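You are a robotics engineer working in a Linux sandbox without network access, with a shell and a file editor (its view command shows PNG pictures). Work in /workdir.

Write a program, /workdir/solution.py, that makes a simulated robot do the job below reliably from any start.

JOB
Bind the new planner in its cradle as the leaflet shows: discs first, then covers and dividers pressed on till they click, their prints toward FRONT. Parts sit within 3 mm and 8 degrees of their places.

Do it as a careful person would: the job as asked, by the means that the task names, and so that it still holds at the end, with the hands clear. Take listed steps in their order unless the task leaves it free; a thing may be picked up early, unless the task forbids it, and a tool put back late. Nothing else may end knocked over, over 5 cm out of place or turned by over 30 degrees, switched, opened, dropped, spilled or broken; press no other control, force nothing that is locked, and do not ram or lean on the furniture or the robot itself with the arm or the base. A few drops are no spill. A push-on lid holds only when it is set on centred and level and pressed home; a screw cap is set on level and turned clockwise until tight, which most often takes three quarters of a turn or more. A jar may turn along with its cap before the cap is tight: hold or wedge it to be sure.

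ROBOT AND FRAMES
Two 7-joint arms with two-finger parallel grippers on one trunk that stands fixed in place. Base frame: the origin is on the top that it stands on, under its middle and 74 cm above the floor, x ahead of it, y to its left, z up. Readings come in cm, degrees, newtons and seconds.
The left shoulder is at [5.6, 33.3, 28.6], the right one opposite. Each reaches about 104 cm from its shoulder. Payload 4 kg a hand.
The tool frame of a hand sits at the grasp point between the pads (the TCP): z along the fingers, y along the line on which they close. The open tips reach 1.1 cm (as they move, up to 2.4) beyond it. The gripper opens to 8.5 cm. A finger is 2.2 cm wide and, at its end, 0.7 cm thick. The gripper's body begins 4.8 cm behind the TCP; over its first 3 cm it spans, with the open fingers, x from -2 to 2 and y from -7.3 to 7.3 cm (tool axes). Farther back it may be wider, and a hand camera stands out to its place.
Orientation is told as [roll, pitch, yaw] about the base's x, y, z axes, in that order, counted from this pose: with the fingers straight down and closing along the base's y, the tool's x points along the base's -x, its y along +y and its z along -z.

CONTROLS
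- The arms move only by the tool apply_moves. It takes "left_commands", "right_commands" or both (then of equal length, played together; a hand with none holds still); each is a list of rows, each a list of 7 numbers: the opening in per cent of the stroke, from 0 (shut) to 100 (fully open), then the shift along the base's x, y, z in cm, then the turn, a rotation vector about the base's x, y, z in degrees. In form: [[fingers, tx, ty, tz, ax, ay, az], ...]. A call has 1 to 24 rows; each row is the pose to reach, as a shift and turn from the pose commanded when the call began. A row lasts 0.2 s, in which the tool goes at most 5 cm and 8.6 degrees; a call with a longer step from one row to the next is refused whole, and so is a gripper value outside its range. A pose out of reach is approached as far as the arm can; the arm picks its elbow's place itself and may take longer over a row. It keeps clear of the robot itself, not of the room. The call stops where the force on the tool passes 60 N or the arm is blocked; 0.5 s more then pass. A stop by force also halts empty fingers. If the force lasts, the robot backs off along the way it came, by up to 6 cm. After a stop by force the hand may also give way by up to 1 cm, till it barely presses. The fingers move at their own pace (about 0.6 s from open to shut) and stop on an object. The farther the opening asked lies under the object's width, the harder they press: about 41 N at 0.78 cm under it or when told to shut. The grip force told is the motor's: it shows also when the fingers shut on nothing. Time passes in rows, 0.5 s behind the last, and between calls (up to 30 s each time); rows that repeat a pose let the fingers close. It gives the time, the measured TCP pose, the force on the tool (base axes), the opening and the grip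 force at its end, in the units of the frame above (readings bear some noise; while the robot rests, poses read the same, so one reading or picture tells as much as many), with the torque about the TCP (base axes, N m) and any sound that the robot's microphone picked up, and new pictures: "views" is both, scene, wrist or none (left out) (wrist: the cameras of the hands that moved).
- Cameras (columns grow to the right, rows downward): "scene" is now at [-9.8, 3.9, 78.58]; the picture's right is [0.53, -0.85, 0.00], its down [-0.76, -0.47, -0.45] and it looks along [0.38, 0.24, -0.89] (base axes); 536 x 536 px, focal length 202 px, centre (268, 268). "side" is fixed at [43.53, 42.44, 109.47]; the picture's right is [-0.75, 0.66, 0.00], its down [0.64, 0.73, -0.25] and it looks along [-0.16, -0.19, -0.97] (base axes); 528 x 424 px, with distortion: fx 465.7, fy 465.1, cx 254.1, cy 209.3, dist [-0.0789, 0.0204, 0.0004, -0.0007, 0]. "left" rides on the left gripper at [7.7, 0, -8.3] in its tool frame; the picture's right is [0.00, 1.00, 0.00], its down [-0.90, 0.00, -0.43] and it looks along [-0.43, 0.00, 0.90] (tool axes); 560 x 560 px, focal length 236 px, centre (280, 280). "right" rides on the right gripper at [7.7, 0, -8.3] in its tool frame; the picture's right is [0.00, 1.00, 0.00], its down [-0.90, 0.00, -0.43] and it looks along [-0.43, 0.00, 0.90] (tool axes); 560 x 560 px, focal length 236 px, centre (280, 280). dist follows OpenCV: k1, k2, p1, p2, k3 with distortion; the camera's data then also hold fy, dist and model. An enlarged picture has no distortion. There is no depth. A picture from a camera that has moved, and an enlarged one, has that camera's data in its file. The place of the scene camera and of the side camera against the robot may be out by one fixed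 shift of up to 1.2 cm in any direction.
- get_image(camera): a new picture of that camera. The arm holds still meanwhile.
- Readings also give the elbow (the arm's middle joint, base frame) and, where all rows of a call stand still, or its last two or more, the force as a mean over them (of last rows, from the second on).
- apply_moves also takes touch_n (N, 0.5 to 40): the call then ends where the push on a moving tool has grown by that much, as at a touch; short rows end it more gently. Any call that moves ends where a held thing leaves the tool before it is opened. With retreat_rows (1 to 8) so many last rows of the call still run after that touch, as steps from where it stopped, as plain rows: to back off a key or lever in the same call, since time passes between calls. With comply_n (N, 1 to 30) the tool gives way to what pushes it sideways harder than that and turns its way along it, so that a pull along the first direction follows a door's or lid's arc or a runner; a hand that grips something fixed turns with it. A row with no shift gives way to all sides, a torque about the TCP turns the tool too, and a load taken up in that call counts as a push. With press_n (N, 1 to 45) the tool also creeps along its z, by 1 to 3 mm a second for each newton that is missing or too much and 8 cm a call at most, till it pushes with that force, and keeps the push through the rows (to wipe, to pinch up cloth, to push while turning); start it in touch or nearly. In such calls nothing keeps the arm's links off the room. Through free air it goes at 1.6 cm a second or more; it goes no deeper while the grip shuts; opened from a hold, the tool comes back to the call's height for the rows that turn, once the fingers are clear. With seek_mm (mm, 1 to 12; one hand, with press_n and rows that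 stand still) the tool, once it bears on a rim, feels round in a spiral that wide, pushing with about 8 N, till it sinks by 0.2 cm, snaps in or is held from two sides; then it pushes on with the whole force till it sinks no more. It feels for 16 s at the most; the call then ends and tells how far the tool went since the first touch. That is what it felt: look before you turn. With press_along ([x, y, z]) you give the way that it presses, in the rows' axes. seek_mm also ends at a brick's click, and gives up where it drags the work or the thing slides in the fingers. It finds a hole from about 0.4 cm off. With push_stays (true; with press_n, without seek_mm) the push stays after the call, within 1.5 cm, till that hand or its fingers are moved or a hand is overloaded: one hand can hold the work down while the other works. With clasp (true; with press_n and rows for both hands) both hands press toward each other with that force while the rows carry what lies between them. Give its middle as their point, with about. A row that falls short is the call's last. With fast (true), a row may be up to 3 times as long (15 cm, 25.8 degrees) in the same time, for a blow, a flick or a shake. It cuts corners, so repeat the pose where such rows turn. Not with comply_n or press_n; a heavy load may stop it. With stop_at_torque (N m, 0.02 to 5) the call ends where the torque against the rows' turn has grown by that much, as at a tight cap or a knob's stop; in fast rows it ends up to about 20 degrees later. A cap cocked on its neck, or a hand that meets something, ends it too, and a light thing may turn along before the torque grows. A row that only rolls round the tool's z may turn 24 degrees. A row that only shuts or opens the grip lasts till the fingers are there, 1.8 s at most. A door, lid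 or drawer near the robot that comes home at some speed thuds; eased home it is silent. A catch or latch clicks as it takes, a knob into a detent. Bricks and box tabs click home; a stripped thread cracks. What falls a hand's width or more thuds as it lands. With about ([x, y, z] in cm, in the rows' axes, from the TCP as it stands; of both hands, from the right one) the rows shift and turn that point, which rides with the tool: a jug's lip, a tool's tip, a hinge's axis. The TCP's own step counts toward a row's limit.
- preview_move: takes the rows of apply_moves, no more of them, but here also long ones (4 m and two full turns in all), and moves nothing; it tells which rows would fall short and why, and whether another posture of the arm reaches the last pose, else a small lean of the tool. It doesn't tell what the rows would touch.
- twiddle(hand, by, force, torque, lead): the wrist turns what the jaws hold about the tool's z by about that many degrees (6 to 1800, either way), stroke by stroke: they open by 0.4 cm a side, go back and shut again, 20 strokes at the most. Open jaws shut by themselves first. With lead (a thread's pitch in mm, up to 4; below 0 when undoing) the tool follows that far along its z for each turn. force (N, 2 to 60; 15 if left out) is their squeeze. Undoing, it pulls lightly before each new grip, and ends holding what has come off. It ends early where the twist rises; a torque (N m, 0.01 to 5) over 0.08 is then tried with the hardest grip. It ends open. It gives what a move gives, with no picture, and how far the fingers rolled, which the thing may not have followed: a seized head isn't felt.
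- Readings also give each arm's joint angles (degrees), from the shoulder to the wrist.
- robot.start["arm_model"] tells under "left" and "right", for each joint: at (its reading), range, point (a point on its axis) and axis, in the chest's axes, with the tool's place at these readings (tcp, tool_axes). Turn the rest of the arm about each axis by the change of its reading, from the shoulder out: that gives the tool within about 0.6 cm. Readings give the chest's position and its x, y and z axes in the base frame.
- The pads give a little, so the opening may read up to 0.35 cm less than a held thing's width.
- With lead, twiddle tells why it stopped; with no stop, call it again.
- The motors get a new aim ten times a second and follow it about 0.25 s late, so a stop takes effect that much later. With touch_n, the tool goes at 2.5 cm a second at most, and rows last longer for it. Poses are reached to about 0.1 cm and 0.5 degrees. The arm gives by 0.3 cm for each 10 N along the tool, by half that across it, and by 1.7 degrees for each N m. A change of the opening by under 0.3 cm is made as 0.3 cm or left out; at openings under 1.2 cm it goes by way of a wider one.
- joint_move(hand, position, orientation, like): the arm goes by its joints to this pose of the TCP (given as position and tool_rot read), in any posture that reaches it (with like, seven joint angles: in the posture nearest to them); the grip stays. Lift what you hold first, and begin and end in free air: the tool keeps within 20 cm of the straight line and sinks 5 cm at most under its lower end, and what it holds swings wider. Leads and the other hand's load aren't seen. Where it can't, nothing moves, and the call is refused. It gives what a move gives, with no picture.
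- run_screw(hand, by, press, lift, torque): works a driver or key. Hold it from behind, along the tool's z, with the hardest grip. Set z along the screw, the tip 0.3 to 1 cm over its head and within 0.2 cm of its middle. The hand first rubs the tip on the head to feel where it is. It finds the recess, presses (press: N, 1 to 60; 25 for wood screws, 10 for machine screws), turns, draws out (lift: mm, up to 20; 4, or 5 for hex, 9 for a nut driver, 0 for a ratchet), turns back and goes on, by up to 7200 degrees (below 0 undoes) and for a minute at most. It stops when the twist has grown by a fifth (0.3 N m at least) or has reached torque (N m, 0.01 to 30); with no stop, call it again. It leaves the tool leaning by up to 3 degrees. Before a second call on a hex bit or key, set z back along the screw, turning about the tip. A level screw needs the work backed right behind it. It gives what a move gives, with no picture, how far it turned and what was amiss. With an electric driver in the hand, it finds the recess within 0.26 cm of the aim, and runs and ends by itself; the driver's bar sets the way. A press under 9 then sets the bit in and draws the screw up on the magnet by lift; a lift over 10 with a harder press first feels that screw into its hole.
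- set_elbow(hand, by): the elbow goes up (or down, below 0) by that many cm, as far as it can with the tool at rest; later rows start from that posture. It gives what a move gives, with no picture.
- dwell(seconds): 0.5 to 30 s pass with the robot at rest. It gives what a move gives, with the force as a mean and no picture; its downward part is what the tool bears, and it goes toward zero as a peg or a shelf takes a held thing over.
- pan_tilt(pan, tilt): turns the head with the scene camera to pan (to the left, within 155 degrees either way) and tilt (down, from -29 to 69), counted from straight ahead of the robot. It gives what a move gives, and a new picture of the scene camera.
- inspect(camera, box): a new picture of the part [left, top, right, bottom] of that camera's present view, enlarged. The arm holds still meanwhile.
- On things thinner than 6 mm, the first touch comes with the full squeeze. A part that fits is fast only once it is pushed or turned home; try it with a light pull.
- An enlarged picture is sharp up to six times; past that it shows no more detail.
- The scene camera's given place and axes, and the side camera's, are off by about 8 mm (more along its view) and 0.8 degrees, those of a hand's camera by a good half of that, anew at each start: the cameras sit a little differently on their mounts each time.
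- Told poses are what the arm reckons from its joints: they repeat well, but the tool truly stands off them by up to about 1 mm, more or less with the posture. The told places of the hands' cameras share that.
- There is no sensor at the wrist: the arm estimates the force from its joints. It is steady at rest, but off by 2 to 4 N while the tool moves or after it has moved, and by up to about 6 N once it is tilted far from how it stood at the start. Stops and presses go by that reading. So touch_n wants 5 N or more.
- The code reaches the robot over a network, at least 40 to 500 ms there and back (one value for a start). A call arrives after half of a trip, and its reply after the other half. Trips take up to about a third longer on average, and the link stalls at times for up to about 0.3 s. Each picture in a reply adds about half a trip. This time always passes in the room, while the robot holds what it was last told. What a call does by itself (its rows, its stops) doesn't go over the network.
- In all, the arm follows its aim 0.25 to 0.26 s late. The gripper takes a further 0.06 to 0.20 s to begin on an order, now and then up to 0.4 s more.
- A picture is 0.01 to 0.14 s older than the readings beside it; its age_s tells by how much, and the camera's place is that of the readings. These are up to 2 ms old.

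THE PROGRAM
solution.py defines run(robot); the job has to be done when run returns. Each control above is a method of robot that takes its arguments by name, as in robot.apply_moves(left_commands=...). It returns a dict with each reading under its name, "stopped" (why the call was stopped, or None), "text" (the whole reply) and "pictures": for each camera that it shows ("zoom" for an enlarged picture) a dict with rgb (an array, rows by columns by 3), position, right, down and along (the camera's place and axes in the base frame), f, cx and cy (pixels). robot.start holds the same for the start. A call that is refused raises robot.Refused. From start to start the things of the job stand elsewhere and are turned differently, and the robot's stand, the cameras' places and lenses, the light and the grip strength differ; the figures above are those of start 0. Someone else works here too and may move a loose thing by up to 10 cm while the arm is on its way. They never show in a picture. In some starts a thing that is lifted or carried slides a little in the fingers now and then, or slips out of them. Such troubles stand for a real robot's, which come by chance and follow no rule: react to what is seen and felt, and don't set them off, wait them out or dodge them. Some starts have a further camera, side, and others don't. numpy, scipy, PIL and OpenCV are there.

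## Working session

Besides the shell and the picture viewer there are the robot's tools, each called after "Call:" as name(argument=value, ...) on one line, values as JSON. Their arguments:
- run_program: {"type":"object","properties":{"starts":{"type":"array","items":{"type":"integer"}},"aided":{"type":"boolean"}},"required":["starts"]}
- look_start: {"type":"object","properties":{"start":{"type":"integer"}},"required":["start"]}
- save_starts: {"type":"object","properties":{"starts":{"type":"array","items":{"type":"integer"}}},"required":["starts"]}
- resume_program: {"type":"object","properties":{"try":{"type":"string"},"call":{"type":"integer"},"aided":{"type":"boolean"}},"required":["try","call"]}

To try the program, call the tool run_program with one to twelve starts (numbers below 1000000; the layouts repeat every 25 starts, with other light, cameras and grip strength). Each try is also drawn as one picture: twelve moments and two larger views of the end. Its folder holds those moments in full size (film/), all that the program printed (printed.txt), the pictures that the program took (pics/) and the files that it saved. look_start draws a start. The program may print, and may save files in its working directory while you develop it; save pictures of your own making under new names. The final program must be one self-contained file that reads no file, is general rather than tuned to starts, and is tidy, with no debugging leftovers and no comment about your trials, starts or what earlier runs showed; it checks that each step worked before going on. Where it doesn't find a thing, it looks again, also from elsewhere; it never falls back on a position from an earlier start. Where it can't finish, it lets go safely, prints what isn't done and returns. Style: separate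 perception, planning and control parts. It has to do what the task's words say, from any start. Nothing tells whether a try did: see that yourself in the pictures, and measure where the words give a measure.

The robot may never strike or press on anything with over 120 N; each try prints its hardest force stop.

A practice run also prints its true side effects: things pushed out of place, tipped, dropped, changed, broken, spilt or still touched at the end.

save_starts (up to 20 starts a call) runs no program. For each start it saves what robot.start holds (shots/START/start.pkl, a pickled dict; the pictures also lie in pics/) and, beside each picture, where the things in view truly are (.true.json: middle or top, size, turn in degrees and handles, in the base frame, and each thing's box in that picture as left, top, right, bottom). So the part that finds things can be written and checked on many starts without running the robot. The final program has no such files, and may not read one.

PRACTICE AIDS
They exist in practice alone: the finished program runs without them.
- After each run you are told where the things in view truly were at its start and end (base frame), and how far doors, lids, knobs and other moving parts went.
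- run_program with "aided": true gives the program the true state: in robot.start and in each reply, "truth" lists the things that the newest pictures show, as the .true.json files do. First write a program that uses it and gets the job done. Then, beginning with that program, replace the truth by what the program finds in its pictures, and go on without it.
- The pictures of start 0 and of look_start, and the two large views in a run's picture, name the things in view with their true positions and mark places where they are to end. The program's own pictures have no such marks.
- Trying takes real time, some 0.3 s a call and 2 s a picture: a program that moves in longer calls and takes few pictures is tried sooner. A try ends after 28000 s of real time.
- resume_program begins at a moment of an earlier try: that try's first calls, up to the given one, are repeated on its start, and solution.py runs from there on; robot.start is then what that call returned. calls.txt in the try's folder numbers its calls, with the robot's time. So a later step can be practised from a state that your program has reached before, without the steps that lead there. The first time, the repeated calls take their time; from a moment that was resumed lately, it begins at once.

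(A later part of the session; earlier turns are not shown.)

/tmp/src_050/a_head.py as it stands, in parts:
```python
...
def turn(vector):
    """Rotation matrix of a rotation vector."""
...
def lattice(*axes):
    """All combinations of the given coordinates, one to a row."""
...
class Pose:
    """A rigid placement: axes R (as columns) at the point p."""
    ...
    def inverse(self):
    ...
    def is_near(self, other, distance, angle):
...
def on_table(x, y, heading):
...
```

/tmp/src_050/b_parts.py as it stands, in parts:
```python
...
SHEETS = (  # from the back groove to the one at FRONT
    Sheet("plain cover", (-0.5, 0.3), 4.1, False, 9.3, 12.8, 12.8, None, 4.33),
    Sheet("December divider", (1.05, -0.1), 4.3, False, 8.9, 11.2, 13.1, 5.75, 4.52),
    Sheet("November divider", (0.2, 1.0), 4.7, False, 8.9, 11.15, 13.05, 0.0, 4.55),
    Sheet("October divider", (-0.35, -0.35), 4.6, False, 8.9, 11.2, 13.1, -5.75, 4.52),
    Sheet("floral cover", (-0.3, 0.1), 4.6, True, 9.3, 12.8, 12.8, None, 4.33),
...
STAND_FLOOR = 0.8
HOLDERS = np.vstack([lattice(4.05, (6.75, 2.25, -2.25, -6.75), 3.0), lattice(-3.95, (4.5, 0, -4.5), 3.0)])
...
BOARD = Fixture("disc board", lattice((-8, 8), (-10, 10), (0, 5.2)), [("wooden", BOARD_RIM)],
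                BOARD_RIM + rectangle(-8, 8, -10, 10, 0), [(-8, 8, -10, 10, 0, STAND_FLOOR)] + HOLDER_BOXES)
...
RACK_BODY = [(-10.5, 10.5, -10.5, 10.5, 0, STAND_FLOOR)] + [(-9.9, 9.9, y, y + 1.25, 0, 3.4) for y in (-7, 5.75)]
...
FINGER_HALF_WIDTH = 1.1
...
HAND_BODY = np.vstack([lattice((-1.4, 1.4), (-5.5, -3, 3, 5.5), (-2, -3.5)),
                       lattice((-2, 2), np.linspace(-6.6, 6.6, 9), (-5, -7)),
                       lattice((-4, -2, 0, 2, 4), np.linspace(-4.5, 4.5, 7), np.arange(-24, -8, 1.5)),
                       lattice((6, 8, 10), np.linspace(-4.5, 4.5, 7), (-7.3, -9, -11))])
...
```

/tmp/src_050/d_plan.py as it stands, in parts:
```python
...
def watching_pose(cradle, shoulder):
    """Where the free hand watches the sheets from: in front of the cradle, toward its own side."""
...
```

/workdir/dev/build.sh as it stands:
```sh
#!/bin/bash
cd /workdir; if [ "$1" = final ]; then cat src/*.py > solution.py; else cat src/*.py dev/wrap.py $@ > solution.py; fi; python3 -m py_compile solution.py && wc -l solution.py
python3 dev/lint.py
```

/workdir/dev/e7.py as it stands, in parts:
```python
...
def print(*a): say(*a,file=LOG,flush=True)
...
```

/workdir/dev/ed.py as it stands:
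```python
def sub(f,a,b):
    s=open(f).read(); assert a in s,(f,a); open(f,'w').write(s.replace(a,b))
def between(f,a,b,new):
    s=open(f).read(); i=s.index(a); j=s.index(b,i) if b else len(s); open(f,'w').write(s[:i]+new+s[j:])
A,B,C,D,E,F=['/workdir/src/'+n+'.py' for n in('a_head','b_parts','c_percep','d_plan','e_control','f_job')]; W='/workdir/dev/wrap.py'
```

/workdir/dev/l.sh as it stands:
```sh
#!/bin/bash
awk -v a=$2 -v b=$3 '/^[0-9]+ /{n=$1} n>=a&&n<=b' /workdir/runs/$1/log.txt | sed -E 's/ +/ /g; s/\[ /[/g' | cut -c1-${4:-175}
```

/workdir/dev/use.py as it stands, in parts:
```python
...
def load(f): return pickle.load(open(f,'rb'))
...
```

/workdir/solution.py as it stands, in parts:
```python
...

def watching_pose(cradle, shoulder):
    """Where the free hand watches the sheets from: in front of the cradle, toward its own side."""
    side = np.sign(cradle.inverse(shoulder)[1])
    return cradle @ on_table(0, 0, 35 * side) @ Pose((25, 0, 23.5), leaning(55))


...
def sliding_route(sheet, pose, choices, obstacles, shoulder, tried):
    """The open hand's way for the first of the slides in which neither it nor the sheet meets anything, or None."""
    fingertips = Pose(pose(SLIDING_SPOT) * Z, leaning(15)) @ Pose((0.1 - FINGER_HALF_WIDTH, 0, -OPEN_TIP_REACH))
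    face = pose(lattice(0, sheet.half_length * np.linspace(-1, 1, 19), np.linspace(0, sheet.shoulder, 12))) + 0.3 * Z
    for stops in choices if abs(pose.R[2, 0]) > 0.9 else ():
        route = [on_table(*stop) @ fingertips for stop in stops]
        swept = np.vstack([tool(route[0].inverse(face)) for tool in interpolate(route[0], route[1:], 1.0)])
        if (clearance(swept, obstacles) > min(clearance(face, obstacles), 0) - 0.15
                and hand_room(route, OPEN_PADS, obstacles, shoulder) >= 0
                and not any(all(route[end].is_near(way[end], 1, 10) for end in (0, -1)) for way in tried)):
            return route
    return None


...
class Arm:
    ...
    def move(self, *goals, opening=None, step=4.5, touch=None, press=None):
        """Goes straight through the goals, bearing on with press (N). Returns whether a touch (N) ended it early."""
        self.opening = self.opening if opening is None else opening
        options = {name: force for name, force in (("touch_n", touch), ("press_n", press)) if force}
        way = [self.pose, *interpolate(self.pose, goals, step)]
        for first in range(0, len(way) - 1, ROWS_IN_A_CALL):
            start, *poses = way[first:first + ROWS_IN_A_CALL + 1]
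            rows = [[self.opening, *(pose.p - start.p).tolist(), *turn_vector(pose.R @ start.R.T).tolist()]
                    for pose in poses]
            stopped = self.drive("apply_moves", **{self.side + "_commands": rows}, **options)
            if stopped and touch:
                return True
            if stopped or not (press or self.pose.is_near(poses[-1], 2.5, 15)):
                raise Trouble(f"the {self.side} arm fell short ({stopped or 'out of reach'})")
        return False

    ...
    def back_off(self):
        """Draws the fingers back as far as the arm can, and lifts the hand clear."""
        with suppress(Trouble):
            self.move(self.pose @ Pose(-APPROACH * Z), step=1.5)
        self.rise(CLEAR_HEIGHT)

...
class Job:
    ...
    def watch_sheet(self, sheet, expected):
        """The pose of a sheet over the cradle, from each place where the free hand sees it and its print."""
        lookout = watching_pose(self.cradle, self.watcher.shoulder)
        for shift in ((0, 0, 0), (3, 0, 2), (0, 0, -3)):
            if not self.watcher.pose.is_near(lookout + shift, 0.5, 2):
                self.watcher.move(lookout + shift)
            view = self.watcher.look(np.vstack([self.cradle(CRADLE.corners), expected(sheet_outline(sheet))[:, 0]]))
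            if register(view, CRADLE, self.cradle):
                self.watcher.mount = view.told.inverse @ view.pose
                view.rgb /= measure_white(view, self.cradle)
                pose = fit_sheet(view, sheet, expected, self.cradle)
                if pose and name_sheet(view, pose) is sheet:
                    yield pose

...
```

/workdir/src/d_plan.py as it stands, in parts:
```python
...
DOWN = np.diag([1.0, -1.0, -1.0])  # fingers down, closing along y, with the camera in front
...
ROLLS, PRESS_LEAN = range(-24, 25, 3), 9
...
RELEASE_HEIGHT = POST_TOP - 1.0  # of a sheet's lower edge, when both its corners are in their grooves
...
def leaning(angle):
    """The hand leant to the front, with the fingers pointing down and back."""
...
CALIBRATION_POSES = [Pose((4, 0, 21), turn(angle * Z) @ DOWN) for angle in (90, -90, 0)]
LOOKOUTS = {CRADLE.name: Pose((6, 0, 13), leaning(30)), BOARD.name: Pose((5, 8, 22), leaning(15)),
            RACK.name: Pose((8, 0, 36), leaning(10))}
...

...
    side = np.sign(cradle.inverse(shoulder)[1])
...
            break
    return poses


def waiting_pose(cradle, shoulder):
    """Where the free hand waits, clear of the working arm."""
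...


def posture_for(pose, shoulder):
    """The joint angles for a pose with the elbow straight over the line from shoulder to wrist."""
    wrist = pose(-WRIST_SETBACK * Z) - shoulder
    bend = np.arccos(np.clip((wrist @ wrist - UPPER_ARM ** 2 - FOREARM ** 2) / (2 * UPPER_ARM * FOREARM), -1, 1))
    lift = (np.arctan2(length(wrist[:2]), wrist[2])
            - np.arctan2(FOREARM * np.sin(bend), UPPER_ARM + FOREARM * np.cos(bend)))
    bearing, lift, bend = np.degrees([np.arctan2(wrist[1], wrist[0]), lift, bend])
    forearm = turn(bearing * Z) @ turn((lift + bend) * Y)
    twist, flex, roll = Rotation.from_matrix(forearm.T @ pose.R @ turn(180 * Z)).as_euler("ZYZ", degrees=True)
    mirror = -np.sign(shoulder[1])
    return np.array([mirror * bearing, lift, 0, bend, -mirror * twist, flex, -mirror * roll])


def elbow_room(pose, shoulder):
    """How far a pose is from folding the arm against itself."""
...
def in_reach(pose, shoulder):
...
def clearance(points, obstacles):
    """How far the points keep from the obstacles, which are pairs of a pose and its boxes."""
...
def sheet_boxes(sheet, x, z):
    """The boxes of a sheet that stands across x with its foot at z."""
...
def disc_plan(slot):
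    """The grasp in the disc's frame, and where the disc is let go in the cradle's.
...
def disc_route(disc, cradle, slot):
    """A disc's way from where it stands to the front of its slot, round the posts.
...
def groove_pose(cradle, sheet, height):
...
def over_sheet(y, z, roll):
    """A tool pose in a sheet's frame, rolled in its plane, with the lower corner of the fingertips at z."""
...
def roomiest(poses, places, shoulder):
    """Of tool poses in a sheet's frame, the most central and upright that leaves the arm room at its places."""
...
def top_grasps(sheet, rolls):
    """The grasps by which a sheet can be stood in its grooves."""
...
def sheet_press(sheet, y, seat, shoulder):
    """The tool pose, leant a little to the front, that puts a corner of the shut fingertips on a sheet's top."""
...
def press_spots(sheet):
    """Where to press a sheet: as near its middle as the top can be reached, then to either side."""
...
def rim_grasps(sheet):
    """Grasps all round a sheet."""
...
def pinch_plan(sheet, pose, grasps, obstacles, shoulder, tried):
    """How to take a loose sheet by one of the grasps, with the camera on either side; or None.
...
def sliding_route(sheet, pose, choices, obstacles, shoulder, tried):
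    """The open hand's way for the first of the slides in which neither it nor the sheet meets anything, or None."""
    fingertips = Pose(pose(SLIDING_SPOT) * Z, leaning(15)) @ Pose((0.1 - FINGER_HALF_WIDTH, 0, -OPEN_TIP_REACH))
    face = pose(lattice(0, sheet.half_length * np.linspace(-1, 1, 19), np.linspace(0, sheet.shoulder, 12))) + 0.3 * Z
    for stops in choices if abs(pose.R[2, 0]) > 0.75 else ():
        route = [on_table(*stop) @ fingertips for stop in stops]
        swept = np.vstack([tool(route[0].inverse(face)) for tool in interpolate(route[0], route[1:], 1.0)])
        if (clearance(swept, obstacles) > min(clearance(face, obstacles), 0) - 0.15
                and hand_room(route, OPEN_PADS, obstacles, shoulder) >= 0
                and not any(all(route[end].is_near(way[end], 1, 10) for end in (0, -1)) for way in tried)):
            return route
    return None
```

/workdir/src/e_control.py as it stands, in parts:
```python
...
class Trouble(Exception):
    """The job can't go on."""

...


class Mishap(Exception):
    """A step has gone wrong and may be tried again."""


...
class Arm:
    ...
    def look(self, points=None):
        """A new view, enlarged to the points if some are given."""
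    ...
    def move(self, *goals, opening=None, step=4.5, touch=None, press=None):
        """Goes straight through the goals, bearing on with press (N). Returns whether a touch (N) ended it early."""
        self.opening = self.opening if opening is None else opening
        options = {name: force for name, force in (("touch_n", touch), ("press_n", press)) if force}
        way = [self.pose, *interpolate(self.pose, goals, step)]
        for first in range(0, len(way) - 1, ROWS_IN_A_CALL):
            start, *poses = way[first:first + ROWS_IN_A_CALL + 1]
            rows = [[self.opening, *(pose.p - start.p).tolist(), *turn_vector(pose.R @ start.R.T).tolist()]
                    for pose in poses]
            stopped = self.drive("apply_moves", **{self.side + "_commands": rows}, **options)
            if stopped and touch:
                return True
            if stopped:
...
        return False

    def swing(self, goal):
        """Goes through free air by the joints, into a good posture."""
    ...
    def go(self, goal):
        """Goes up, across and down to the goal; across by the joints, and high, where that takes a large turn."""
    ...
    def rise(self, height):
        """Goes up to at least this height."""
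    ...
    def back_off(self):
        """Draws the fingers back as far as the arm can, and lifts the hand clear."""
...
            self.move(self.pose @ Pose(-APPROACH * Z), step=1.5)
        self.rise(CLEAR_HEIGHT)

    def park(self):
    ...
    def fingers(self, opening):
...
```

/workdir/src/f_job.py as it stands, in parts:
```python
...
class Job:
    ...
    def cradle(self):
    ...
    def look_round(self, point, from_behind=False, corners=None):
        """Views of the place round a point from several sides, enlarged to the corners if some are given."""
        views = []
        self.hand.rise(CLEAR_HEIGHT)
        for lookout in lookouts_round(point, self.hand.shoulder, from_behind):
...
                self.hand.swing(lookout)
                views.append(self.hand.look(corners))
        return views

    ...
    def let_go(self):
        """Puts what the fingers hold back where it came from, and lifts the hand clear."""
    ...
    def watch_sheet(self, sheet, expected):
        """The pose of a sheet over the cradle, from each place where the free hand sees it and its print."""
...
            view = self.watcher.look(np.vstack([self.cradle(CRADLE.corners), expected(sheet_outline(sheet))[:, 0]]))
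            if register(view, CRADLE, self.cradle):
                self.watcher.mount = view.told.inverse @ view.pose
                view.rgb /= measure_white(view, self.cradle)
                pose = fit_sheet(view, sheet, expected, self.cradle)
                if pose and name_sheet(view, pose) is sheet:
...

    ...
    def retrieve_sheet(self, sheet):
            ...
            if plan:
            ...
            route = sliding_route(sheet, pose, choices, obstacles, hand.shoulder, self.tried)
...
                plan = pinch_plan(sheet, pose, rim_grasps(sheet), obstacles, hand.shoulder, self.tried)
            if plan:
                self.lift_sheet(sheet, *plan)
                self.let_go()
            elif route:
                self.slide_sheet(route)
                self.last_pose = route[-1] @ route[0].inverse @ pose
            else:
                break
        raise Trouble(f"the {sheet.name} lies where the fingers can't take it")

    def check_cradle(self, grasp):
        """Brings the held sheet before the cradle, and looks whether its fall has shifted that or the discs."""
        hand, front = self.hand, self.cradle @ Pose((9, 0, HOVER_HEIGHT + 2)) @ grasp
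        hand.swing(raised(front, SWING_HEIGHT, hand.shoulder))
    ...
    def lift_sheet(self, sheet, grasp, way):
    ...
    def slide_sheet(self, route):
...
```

```bash
cd /workdir; python3 - <<'P'
exec(open('dev/ed.py').read())
between(D,'def watching_pose(','def posture_for(','''def watching_poses(cradle, shoulder):
    """Where the free hand watches the sheets from: in front of the cradle, as far to its own side as it has to be."""
    side = np.sign(cradle.inverse(shoulder)[1])
    for bearing in range(35, 65, 3):
        pose = cradle @ on_table(0, 0, bearing * side) @ Pose((25, 0, 23.5), leaning(55))
        poses = [pose + shift for shift in ((0, 0, 0), (3, 0, 2), (0, 0, -3))]
        if all(in_reach(pose + X, shoulder) for pose in poses):
            break
    return poses


def waiting_pose(cradle, shoulder):
    """Where the free hand waits, clear of the working arm."""
    return watching_poses(cradle, shoulder)[0] + (4, 30 * np.sign(shoulder[1]), 3)


''')
sub(F,'''        lookout = watching_pose(self.cradle, self.watcher.shoulder)
        for shift in ((0, 0, 0), (3, 0, 2), (0, 0, -3)):
            if not self.watcher.pose.is_near(lookout + shift, 0.5, 2):
                self.watcher.move(lookout + shift)
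''','''        for lookout in watching_poses(self.cradle, self.watcher.shoulder):
            if not self.watcher.pose.is_near(lookout, 0.5, 2):
                self.watcher.move(lookout)
''')
sub(E,'''class Mishap(Exception):''','''class OutOfReach(Trouble):
    """An arm can't get to where it was sent."""


class Mishap(Exception):''')
sub(E,'''            if stopped or not (press or self.pose.is_near(poses[-1], 2.5, 15)):
                raise Trouble(f"the {self.side} arm fell short ({stopped or 'out of reach'})")
''','''            if stopped:
                raise Trouble(f"the {self.side} arm was stopped ({stopped})")
            if not press and not self.pose.is_near(poses[-1], 2.5, 15):
                raise OutOfReach(f"the {self.side} arm doesn't reach far enough")
''')
sub(E,"        with suppress(Trouble):\n            self.move(self.pose @","        with suppress(OutOfReach):\n            self.move(self.pose @")
sub(F,'''            self.hand.swing(lookout)
            views.append(self.hand.look(corners))
''','''            with suppress(OutOfReach):
                self.hand.swing(lookout)
                views.append(self.hand.look(corners))
''')
sub(D,"abs(pose.R[2, 0]) > 0.9 else ()","abs(pose.R[2, 0]) > 0.75 else ()")
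sub(F,'''            if route:
                self.slide_sheet(route)
                self.last_pose = route[-1] @ route[0].inverse @ pose
                continue
            plan = pinch_plan(sheet, pose, rim_grasps(sheet), obstacles, hand.shoulder, self.tried)
            if not plan:
                break
            self.lift_sheet(sheet, *plan)
            self.let_go()
''','''            if not route or abs(pose.R[2, 0]) < 0.9:
                plan = pinch_plan(sheet, pose, rim_grasps(sheet), obstacles, hand.shoulder, self.tried)
            if plan:
                self.lift_sheet(sheet, *plan)
                self.let_go()
            elif route:
                self.slide_sheet(route)
                self.last_pose = route[-1] @ route[0].inverse @ pose
            else:
                break
''')
P
grep -n "watching_pose\b" -r src dev | head; ls shots | head -30 | tr '\n' ' '; ls shots/0/pics; python3 -c "
import json;print(str(json.load(open('/workdir/shots/0/pics/000_scene.true.json')))[:600])"
```

```text
0 1 10 11 12 13 14 15 16 17 18 19 2 20 21 22 23 24 3 4 5 6 7 8 9 000_left.json
000_left.png
000_left.true.json
000_right.json
000_right.png
000_right.true.json
000_scene.json
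000_scene.png
000_scene.true.json
000_side.json
000_side.png
000_side.true.json
{'time_s': 0.0, 'things': [{'name': 'binding cradle', 'centre': [18.0, 23.0, 3.6], 'size': [21.5, 8.5, 7.2], 'yaw': 90.0, 'tilt': 0, 'foot_top_z': [0.0, 7.2], 'box': [237, 256, 291, 299]}, {'name': 'gold binding disc', 'centre': [25.3, -1.1, 3.0], 'size': [4.4, 4.4, 0.5], 'yaw': -178.0, 'tilt': 90, 'foot_top_z': [0.7, 5.3]}, {'name': 'red binding disc', 'centre': [25.8, -14.6, 3.0], 'size': [4.4, 4.4, 0.5], 'yaw': -178.0, 'tilt': 90, 'foot_top_z': [0.7, 5.3], 'box': [354, 302, 361, 312]}, {'name': 'gold binding disc', 'centre': [17.4, -3.6, 3.0], 'size': [4.4, 4.4, 0.5], 'yaw': -178.0, 'tilt':
```

```bash
cd /workdir; cat > dev/evmoved.py <<'P'
exec(open('/workdir/dev/use.py').read())
from collections import Counter
rng=np.random.default_rng(1)
def layout(k):
    T={}
    for f in glob.glob(f'/workdir/shots/{k}/pics/*.true.json'):
        for t in json.load(open(f))['things']: T[t['name']]=t
    return {n:on_table(*T[n]['centre'][:2],T[n]['yaw']-90) for n in('binding cradle','disc board','cover rack') if n in T}
cnt=Counter(); N=0; ex={}
foot=lattice(np.linspace(-4.2,4.2,9),np.linspace(-10.7,10.7,22),0.5)
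order=dict(zip(SHEETS,(4.2,-4.2,8.4,-8.4,0)))
for k in range(25):
    L=layout(k)
    if len(L)<3: continue
    c0,b,r=L['binding cradle'],L['disc board'],L['cover rack']
    s=np.sign(c0.p[1]); sh=np.array([5.6,33.3*s,28.6]); ws=sh*(1,-1,1)
    bases=[(on_table(x,y,0),[(-5,5,-5,5,0,40)]) for x,y in((0,0),(5.6,33.3),(5.6,-33.3))]
    for _ in range(24):
        a=rng.uniform(0,360); c=c0+turn(a*Z)@X*rng.uniform(4,10)
        if clearance(c(foot),bases+[(b,BOARD.boxes),(r,RACK_BODY)])<0.5: continue
        N+=1; bad=set()
        def chk(name,p,sh=sh):
            q=abs(posture_for(p,sh))
            if elbow_room(p,sh)<0 or q[3]<10 or q[5]>115: bad.add(name)
        for p in CALIBRATION_POSES: chk('calib',c@p)
        chk('lookout',c@LOOKOUTS['cradle'])
        for slot in range(7):
            g,rel=disc_plan(slot); chk('disc',c@rel@g); chk('disc',c@rel@g+5*Z)
        obs=[(r,RACK_BODY+[bx for sh_,x in order.items() for bx in sheet_boxes(sh_,x,STAND_FLOOR)])]
        for slot in(0,6):
            g,rel=disc_plan(slot)
            ps=[c@rel@g]+[p@g for p in disc_route(b@Pose(HOLDERS[0]),c,slot)[2:]]
            if min(clearance(p(HAND_BODY),obs) for p in ps)<0: bad.add('hand hits rack')
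        for sheet in SHEETS:
            berth=r@Pose((order[sheet],0,STAND_FLOOR)); pl=groove_pose(c,sheet,RELEASE_HEIGHT)
            g=roomiest(top_grasps(sheet,ROLLS),[berth,pl],sh); chk('insert',pl@g)
            seat=groove_pose(c,sheet,sheet.seat); chk('press',sheet_press(sheet,press_spots(sheet)[0],seat,sh))
        for p in watching_poses(c,ws)+[waiting_pose(c,ws)]: chk('watch',p,ws)
        cnt.update(bad); cnt['any']+=bool(bad)
        for n in bad: ex.setdefault(n,[]).append(tuple(c.p[:2].round().astype(int).tolist()))
print(N,cnt)
for n,v in ex.items(): print(n,v[:14])
P
python3 dev/evmoved.py
```

```text
268 Counter({'any': 54, 'watch': 40, 'hand hits rack': 13, 'press': 2})
watch [(21, 17), (26, 21), (25, 25), (22, 17), (24, 26), (23, 28), (22, 25), (24, -22), (22, -24), (24, -24), (24, -21), (25, -26), (23, 27), (26, -27)]
hand hits rack [(18, -18), (22, 39), (20, -23), (20, -27), (23, -27), (18, -26), (19, -23), (16, -23), (16, -21), (20, -20), (19, -26), (18, -22), (17, 37)]
press [(15, -34), (15, -34)]
```

```bash
cd /workdir; python3 - <<'P'
exec(open('dev/ed.py').read())
sub(D,'''    return watching_poses(cradle, shoulder)[0] + (4, 30 * np.sign(shoulder[1]), 3)
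''','''    return watching_poses(cradle, shoulder)[0] @ Pose(R=turn(20 * Y)) + (4, 30 * np.sign(shoulder[1]), 3)
''')
P
python3 dev/evmoved.py; cat > /tmp/w.py <<'P'
exec(open('dev/use.py').read())
sh=np.array([5.6,-33.3,28.6])
for cx,cy,hd in [(18,23,0),(18,27,0),(18,33,0),(18,38,0),(18,43,0),(26,38,0),(28,33,0),(28,23,0),(16,33,14),(18,33,-14)]:
    c=on_table(cx,cy,hd); p=watching_poses(c,sh)[0]; w=waiting_pose(c,sh); l=c.inverse(p.p)
    print(cx,cy,hd,round(np.degrees(np.arctan2(l[1],l[0]))),posture_for(p,sh).round(),posture_for(w,sh).round(),w.R[:,2])
P
python3 /tmp/w.py
```

```text
268 Counter({'any': 15, 'hand hits rack': 13, 'press': 2})
hand hits rack [(18, -18), (22, 39), (20, -23), (20, -27), (23, -27), (18, -26), (19, -23), (16, -23), (16, -21), (20, -20), (19, -26), (18, -22), (17, 37)]
press [(15, -34), (15, -34)]
18 23 0 -35 [ 27.  50.   0.  67. -47.  95. -52.] [  2.  32.   0.  81. -20.  96. -34.] [-0.47  0.33 -0.82]
18 27 0 -35 [ 30.  53.   0.  61. -48.  95. -56.] [  6.  33.   0.  80. -22.  95. -38.] [-0.47  0.33 -0.82]
18 33 0 -35 [ 35.  58.   0.  50. -51.  95. -64.] [ 13.  34.   0.  78. -25.  93. -44.] [-0.47  0.33 -0.82]
18 38 0 -38 [ 38.  58.   0.  49. -53.  91. -68.] [ 17.  33.   0.  79. -28.  90. -49.] [-0.45  0.35 -0.82]
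18 43 0 -41 [ 41.  59.   0.  47. -54.  87. -72.] [ 21.  33.   0.  79. -30.  87. -54.] [-0.43  0.38 -0.82]
26 38 0 -44 [ 33.  61.   0.  43. -53.  92. -71.] [ 12.  39.   0.  69. -28.  93. -52.] [-0.41  0.4  -0.82]
28 33 0 -44 [ 28.  60.   0.  46. -51.  95. -67.] [  7.  41.   0.  65. -27.  97. -48.] [-0.41  0.4  -0.82]
28 23 0 -41 [ 21.  57.   0.  53. -47. 100. -58.] [ -2.  42.   0.  62. -22. 103. -39.] [-0.43  0.38 -0.82]
16 33 14 -44 [ 37.  62.   0.  40. -50. 101. -66.] [ 16.  35.   0.  76. -25.  95. -43.] [-0.5   0.29 -0.82]
18 33 -14 -35 [ 32.  42.   0.  84. -56.  76. -55.] [  5.  24.   0.  95. -28.  84. -46.] [-0.38  0.43 -0.82]
```

```bash
cd /workdir; cat > dev/x8.py <<'P'

# practice only: stands in for the co-worker by carrying the cradle elsewhere
_gr8=Job.get_ready
def _g8(s):
    _gr8(s); h=s.hand; c=s.cradle
    d={23:(3,-7,0),33:(8.5,4,0),-32:(-2.5,5,0),-27:(0,7.5,0)}[int(round(c.p[1]))]
    g=c@Pose((0,0,3.3),turn(90*Z)@DOWN)
    h.go(g+6*Z); h.move(g,step=1); h.fingers(0); h.move(g+.3*Z,g+.3*Z+np.array(d),g+np.array(d),step=1); h.fingers(100); h.rise(26); h.go(c@Pose((20,0,30),DOWN))
Job.get_ready=_g8
P
dev/build.sh dev/x8.py
```

```text
1713 solution.py
```

Call:
run_program(starts=[9,0,6,3], aided=true)

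```text
start 9: the program ran to its end; ended at 68 s after 30 calls; force stops 0; side effects: none; picture: runs/052_start9/film.png
truly, at the start (base frame, cm): binding cradle middle [18.0, 33.0, 3.6], turned 90.0 degrees; gold binding disc middle [25.5, 9.7, 3.0], turned -172.0 degrees; red binding disc middle [27.4, -3.7, 3.0], turned -172.0 degrees; gold binding disc middle [17.9, 6.4, 3.0], turned -172.0 degrees; red binding disc middle [18.5, 1.9, 3.0], turned -172.0 degrees; gold binding disc middle [26.7, 0.8, 3.0], turned -172.0 degrees; red binding disc middle [26.1, 5.2, 3.0], turned -172.0 degrees; gold binding disc middle [19.1, -2.5, 3.0], turned -172.0 degrees; plain cover middle [25.9, 63.5, 7.2], turned 81.0 degrees; december divider middle [17.6, 64.9, 7.4], turned 81.0 degrees; november divider middle [29.7, 62.9, 7.3], turned 81.0 degrees; october divider middle [13.1, 65.6, 7.4], turned 81.0 degrees; floral cover middle [21.7, 64.2, 7.2], turned 81.0 degrees; disc board middle [22.4, 2.5, 1.0], turned 98.0 degrees; cover rack middle [21.6, 64.2, 1.7], turned 81.0 degrees; binding leaflet middle [-12.5, 37.1, 13.3], turned 97.0 degrees
truly, at the end (base frame, cm): binding cradle middle [18.0, 33.0, 3.6], turned 90.0 degrees; gold binding disc middle [25.5, 9.7, 3.0], turned -172.0 degrees; red binding disc middle [27.4, -3.7, 3.0], turned -172.0 degrees; gold binding disc middle [17.9, 6.4, 3.0], turned -172.0 degrees; red binding disc middle [18.5, 1.9, 3.0], turned -172.0 degrees; gold binding disc middle [26.7, 0.8, 3.0], turned -172.0 degrees; red binding disc middle [26.1, 5.2, 3.0], turned -172.0 degrees; gold binding disc middle [19.1, -2.5, 3.0], turned -172.0 degrees; plain cover middle [25.9, 63.5, 7.2], turned 81.0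 degrees; december divider middle [17.6, 64.9, 7.4], turned 81.0 degrees; november divider middle [29.7, 62.9, 7.3], turned 81.0 degrees; october divider middle [13.1, 65.6, 7.4], turned 81.0 degrees; floral cover middle [21.7, 64.2, 7.2], turned 81.0 degrees
Stopped, since the left arm doesn't reach far enough. Not done: gold disc 1, red disc 2, gold disc 3, red disc 4, gold disc 5, red disc 6, gold disc 7, plain cover, December divider, November divider, October divider, floral cover.

start 0: the program ran to its end; ended at 81 s after 30 calls; force stops 0; side effects: none; picture: runs/052_start0/film.png
truly, at the start (base frame, cm): binding cradle middle [18.0, 23.0, 3.6], turned 90.0 degrees; gold binding disc middle [25.3, -1.1, 3.0], turned -178.0 degrees; red binding disc middle [25.8, -14.6, 3.0], turned -178.0 degrees; gold binding disc middle [17.4, -3.6, 3.0], turned -178.0 degrees; red binding disc middle [17.5, -8.1, 3.0], turned -178.0 degrees; gold binding disc middle [25.6, -10.1, 3.0], turned -178.0 degrees; red binding disc middle [25.4, -5.6, 3.0], turned -178.0 degrees; gold binding disc middle [17.7, -12.6, 3.0], turned -178.0 degrees; plain cover middle [25.3, 52.7, 7.2], turned 73.0 degrees; december divider middle [17.3, 55.1, 7.4], turned 73.0 degrees; november divider middle [29.0, 51.6, 7.3], turned 73.0 degrees; october divider middle [12.9, 56.4, 7.4], turned 73.0 degrees; floral cover middle [21.3, 53.9, 7.2], turned 73.0 degrees; disc board middle [21.4, -8.0, 1.0], turned 92.0 degrees; cover rack middle [21.1, 54.0, 1.7], turned 73.0 degrees
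truly, at the end (base frame, cm): binding cradle middle [18.0, 23.0, 3.6], turned 90.0 degrees; gold binding disc middle [25.3, -1.1, 3.0], turned -178.0 degrees; red binding disc middle [25.8, -14.6, 3.0], turned -178.0 degrees; gold binding disc middle [17.4, -3.6, 3.0], turned -178.0 degrees; red binding disc middle [17.5, -8.1, 3.0], turned -178.0 degrees; gold binding disc middle [25.6, -10.1, 3.0], turned -178.0 degrees; red binding disc middle [25.4, -5.6, 3.0], turned -178.0 degrees; gold binding disc middle [17.7, -12.6, 3.0], turned -178.0 degrees; plain cover middle [25.3, 52.7, 7.2], turned 73.0 degrees; december divider middle [17.3, 55.1, 7.4], turned 73.0 degrees; november divider middle [29.0, 51.6, 7.3], turned 73.0 degrees; october divider middle [12.9, 56.4, 7.4], turned 73.0 degrees; floral cover middle [21.3, 53.9, 7.2], turned 73.0 degrees
Stopped, since the left arm doesn't reach far enough. Not done: gold disc 1, red disc 2, gold disc 3, red disc 4, gold disc 5, red disc 6, gold disc 7, plain cover, December divider, November divider, October divider, floral cover.

start 6: the program ran to its end; ended at 66 s after 31 calls; force stops 0; side effects: none; picture: runs/052_start6/film.png
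truly, at the start (base frame, cm): binding cradle middle [18.0, -32.0, 3.6], turned 90.0 degrees; gold binding disc middle [26.3, -56.9, 3.0], turned 179.0 degrees; red binding disc middle [26.1, -70.4, 3.0], turned 179.0 degrees; gold binding disc middle [18.3, -59.0, 3.0], turned 179.0 degrees; red binding disc middle [18.2, -63.5, 3.0], turned 179.0 degrees; gold binding disc middle [26.2, -65.9, 3.0], turned 179.0 degrees; red binding disc middle [26.2, -61.4, 3.0], turned 179.0 degrees; gold binding disc middle [18.2, -68.0, 3.0], turned 179.0 degrees; plain cover middle [26.1, 0.5, 7.2], turned 92.0 degrees; december divider middle [17.7, 0.2, 7.4], turned 92.0 degrees; november divider middle [29.9, 0.6, 7.3], turned 92.0 degrees; october divider middle [13.1, 0.0, 7.4], turned 92.0 degrees; floral cover middle [21.9, 0.3, 7.2], turned 92.0 degrees; disc board middle [22.1, -63.6, 1.0], turned 89.0 degrees; cover rack middle [21.7, 0.3, 1.7], turned 92.0 degrees
truly, at the end (base frame, cm): binding cradle middle [18.0, -32.0, 3.6], turned 90.0 degrees; gold binding disc middle [26.3, -56.9, 3.0], turned 179.0 degrees; red binding disc middle [26.1, -70.4, 3.0], turned 179.0 degrees; gold binding disc middle [18.3, -59.0, 3.0], turned 179.0 degrees; red binding disc middle [18.2, -63.5, 3.0], turned 179.0 degrees; gold binding disc middle [26.2, -65.9, 3.0], turned 179.0 degrees; red binding disc middle [26.2, -61.4, 3.0], turned 179.0 degrees; gold binding disc middle [18.2, -68.0, 3.0], turned 179.0 degrees; plain cover middle [26.1, 0.5, 7.2], turned 92.0 degrees; december divider middle [17.7, 0.2, 7.4], turned 92.0 degrees; november divider middle [29.9, 0.6, 7.3], turned 92.0 degrees; october divider middle [13.1, 0.0, 7.4], turned 92.0 degrees; floral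 cover middle [21.9, 0.3, 7.2], turned 92.0 degrees
Stopped, since the right arm doesn't reach far enough. Not done: gold disc 1, red disc 2, gold disc 3, red disc 4, gold disc 5, red disc 6, gold disc 7, plain cover, December divider, November divider, October divider, floral cover.

start 3: the program ran to its end; ended at 68 s after 30 calls; force stops 0; side effects: none; picture: runs/052_start3/film.png
truly, at the start (base frame, cm): binding cradle middle [18.0, -27.0, 3.6], turned 90.0 degrees; gold binding disc middle [26.4, -51.8, 3.0], turned 179.0 degrees; red binding disc middle [26.0, -65.3, 3.0], turned 179.0 degrees; gold binding disc middle [18.3, -53.9, 3.0], turned 179.0 degrees; red binding disc middle [18.2, -58.4, 3.0], turned 179.0 degrees; gold binding disc middle [26.1, -60.8, 3.0], turned 179.0 degrees; red binding disc middle [26.3, -56.3, 3.0], turned 179.0 degrees; gold binding disc middle [18.1, -62.9, 3.0], turned 179.0 degrees; plain cover middle [25.7, 3.0, 7.2], turned 82.0 degrees; december divider middle [17.4, 4.2, 7.4], turned 82.0 degrees; november divider middle [29.5, 2.5, 7.3], turned 82.0 degrees; october divider middle [12.9, 4.9, 7.4], turned 82.0 degrees; floral cover middle [21.6, 3.6, 7.2], turned 82.0 degrees; cover rack middle [21.4, 3.7, 1.7], turned 82.0 degrees; disc board middle [22.1, -58.5, 1.0], turned 89.0 degrees
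truly, at the end (base frame, cm): binding cradle middle [18.0, -27.0, 3.6], turned 90.0 degrees; gold binding disc middle [26.4, -51.8, 3.0], turned 179.0 degrees; red binding disc middle [26.0, -65.3, 3.0], turned 179.0 degrees; gold binding disc middle [18.3, -53.9, 3.0], turned 179.0 degrees; red binding disc middle [18.2, -58.4, 3.0], turned 179.0 degrees; gold binding disc middle [26.1, -60.8, 3.0], turned 179.0 degrees; red binding disc middle [26.3, -56.3, 3.0], turned 179.0 degrees; gold binding disc middle [18.1, -62.9, 3.0], turned 179.0 degrees; plain cover middle [25.7, 3.0, 7.2], turned 82.0 degrees; december divider middle [17.4, 4.2, 7.4], turned 82.0 degrees; november divider middle [29.5, 2.5, 7.3], turned 82.0 degrees; october divider middle [12.9, 4.9, 7.4], turned 82.0 degrees; floral cover middle [21.6, 3.6, 7.2], turned 82.0 degrees
Stopped, since the right arm doesn't reach far enough. Not done: gold disc 1, red disc 2, gold disc 3, red disc 4, gold disc 5, red disc 6, gold disc 7, plain cover, December divider, November divider, October divider, floral cover.
```

```bash
cd /workdir; dev/l.sh 052_start9 24 28 260; dev/l.sh 052_start0 24 26 260
```

```text
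24 joint_move REFUSED it found no way there; nothing moved
25 _g8 l 56.5 [17.98, 33.02, 25.9] [-0.1, 0.3, 180.0] F [-1.5, 1.8, -1.8] gap 8.5 q [-2 -25 -1 133 0 72 2]
26 _g8 l 60.1 [17.98, 32.99, 26.07] [0.0, 0.1, -108.8] F [-0.7, -0.3, 0.3] gap 8.5 q [-5 -25 -2 133 -1 72 -68] left hand out of reach, approached as far as the arm can: row 10 (row 10: the arm would meet the robot's body;
 !! OutOfReach the left arm doesn't reach far enough ['go', 'swing', 'move']
27 release l 61.1 [17.99, 33.0, 26.06] [0.0, 0.1, -108.9] F [-0.7, -0.3, 0.4] gap 8.5 q [-5 -25 -2 133 -1 72 -68]
28 back_off l 62.4 [18.02, 32.98, 29.01] [0.0, 0.1, -108.9] F [-0.5, 0.2, -0.2] gap 8.5 q [-4 -26 -2 128 -1 78 -69]
24 _g8 J l 65.8 [18.03, 23.08, 26.05] [0.0, 0.0, -90.0] F [1.0, -1.7, 0.3] gap 8.51 q [37 -19 -1 130 0 69 -128]
25 _g8 l 68.2 [18.05, 22.97, 16.15] [0.0, 0.1, -90.1] F [0.0, -0.1, 0.9] gap 8.51 q [30 -7 -8 145 -2 42 -127] left hand out of reach, approached as far as the arm can: row 3 (row 3: joint 4 at its end (1 is at the should
 !! OutOfReach the left arm doesn't reach far enough ['_g8', 'go', 'move']
26 release l 69.3 [18.04, 22.98, 16.14] [-0.1, 0.1, -90.0] F [0.2, -0.1, 1.1] gap 8.51 q [30 -7 -8 145 -2 42 -127]
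```

```bash
cd /workdir; sed -i 's/g=c@Pose((0,0,3.3),turn(90\*Z)@DOWN)/g=c@over_sheet(0,0.9,32*np.sign(c.p[1]))/' dev/x8.py; dev/build.sh dev/x8.py; python3 - <<'P'
exec(open('/workdir/dev/use.py').read())
for y in(23,33,-32,-27):
    c=on_table(18,y,0); g=c@over_sheet(0,.9,32*np.sign(y)); sh=np.array([5.6,33.3*np.sign(y),28.6]); print(elbow_room(g,sh),posture_for(g,sh).round())
P
```

```text
1713 solution.py
6.120188059930477 [  66.   40.    0.  134.   20.   38. -176.]
-2.6335927143492235 [ 55.  40.   0. 150.  47.  24. 166.]
-1.8045074407644535 [ 57.  40.   0. 148.  42.  26. -10.]
2.5150598209237742 [ 63.  39.   0. 140.  27.  32.   0.]
```

Call:
run_program(starts=[9], aided=true)

```text
start 9: the program ran to its end; ended at 70 s after 30 calls; force stops 0; side effects: none; picture: runs/053_start9/film.png
truly, at the start (base frame, cm): binding cradle middle [18.0, 33.0, 3.6], turned 90.0 degrees; gold binding disc middle [25.5, 9.7, 3.0], turned -172.0 degrees; red binding disc middle [27.4, -3.7, 3.0], turned -172.0 degrees; gold binding disc middle [17.9, 6.4, 3.0], turned -172.0 degrees; red binding disc middle [18.5, 1.9, 3.0], turned -172.0 degrees; gold binding disc middle [26.7, 0.8, 3.0], turned -172.0 degrees; red binding disc middle [26.1, 5.2, 3.0], turned -172.0 degrees; gold binding disc middle [19.1, -2.5, 3.0], turned -172.0 degrees; plain cover middle [25.9, 63.5, 7.2], turned 81.0 degrees; december divider middle [17.6, 64.9, 7.4], turned 81.0 degrees; november divider middle [29.7, 62.9, 7.3], turned 81.0 degrees; october divider middle [13.1, 65.6, 7.4], turned 81.0 degrees; floral cover middle [21.7, 64.2, 7.2], turned 81.0 degrees; disc board middle [22.4, 2.5, 1.0], turned 98.0 degrees; cover rack middle [21.6, 64.2, 1.7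], turned 81.0 degrees; binding leaflet middle [-12.5, 37.1, 13.3], turned 97.0 degrees
truly, at the end (base frame, cm): binding cradle middle [18.0, 33.0, 3.6], turned 90.0 degrees; gold binding disc middle [25.5, 9.7, 3.0], turned -172.0 degrees; red binding disc middle [27.4, -3.7, 3.0], turned -172.0 degrees; gold binding disc middle [17.9, 6.4, 3.0], turned -172.0 degrees; red binding disc middle [18.5, 1.9, 3.0], turned -172.0 degrees; gold binding disc middle [26.7, 0.8, 3.0], turned -172.0 degrees; red binding disc middle [26.1, 5.2, 3.0], turned -172.0 degrees; gold binding disc middle [19.1, -2.5, 3.0], turned -172.0 degrees; plain cover middle [25.9, 63.5, 7.2], turned 81.0 degrees; december divider middle [17.6, 64.9, 7.4], turned 81.0 degrees; november divider middle [29.7, 62.9, 7.3], turned 81.0 degrees; october divider middle [13.1, 65.6, 7.4], turned 81.0 degrees; floral cover middle [21.7, 64.2, 7.2], turned 81.0 degrees
Stopped, since the left arm doesn't reach far enough. Not done: gold disc 1, red disc 2, gold disc 3, red disc 4, gold disc 5, red disc 6, gold disc 7, plain cover, December divider, November divider, October divider, floral cover.
```

```bash
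cd /workdir; cat > dev/x8.py <<'P'

# practice only: stands in for the co-worker by sliding the cradle elsewhere
_gr8=Job.get_ready
def _g8(s):
    _gr8(s); h=s.hand; c=s.cradle
    d={23:(3,-7,0),33:(8.5,4,0),-32:(-2.5,5,0),-27:(0,7.5,0)}[int(round(c.p[1]))]
    g=c@Pose((0,0,2.72),leaning(25))@Pose((0.1-FINGER_HALF_WIDTH,0,-1.5))
    h.fingers(82)
    with suppress(Mishap): s.slide_sheet([g,g+np.array(d)])
    h.fingers(100); h.rise(26); h.go(c@Pose((20,0,30),DOWN))
Job.get_ready=_g8
P
dev/build.sh dev/x8.py
```

```text
1715 solution.py
```

Call:
run_program(starts=[9], aided=true)

```text
start 9: the program ran to its end; ended at 522 s after 304 calls; force stops 0; side effects: none; picture: runs/054_start9/film.png
truly, at the start (base frame, cm): binding cradle middle [18.0, 33.0, 3.6], turned 90.0 degrees; gold binding disc middle [25.5, 9.7, 3.0], turned -172.0 degrees; red binding disc middle [27.4, -3.7, 3.0], turned -172.0 degrees; gold binding disc middle [17.9, 6.4, 3.0], turned -172.0 degrees; red binding disc middle [18.5, 1.9, 3.0], turned -172.0 degrees; gold binding disc middle [26.7, 0.8, 3.0], turned -172.0 degrees; red binding disc middle [26.1, 5.2, 3.0], turned -172.0 degrees; gold binding disc middle [19.1, -2.5, 3.0], turned -172.0 degrees; plain cover middle [25.9, 63.5, 7.2], turned 81.0 degrees; december divider middle [17.6, 64.9, 7.4], turned 81.0 degrees; november divider middle [29.7, 62.9, 7.3], turned 81.0 degrees; october divider middle [13.1, 65.6, 7.4], turned 81.0 degrees; floral cover middle [21.7, 64.2, 7.2], turned 81.0 degrees; disc board middle [22.4, 2.5, 1.0], turned 98.0 degrees; cover rack middle [21.6, 64.2, 1.7], turned 81.0 degrees; binding leaflet middle [-12.5, 37.1, 13.3], turned 97.0 degrees
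truly, at the end (base frame, cm): binding cradle middle [23.6, 35.5, 3.6], turned 88.0 degrees; gold binding disc middle [23.4, 27.9, 3.4], turned -2.0 degrees; red binding disc middle [23.7, 40.6, 3.4], turned -2.0 degrees; gold binding disc middle [23.6, 33.0, 3.4], turned 178.0 degrees; red binding disc middle [23.7, 35.5, 3.4], turned 178.0 degrees; gold binding disc middle [23.8, 43.1, 3.4], turned -2.0 degrees; red binding disc middle [23.6, 30.4, 3.4], turned 179.0 degrees; gold binding disc middle [23.6, 38.1, 3.4], turned -2.0 degrees; plain cover middle [22.4, 35.6, 10.7], turned 88.0 degrees; december divider middle [23.0, 35.6, 11.1], turned 88.0 degrees; november divider middle [23.6, 35.5, 11.1], turned 88.0 degrees; october divider middle [24.2, 35.5, 11.1], turned 88.0 degrees; floral cover middle [24.8, 35.5, 10.7], turned 88.0 degrees
```

```bash
cd /workdir; sed -i 's/d={23:.*}\[/d={23:(4.5,-10,0),33:(14,4,0),-32:(-4,7,0),-27:(0,11,0)}[/' dev/x8.py; dev/build.sh dev/x8.py
```

```text
1715 solution.py
```

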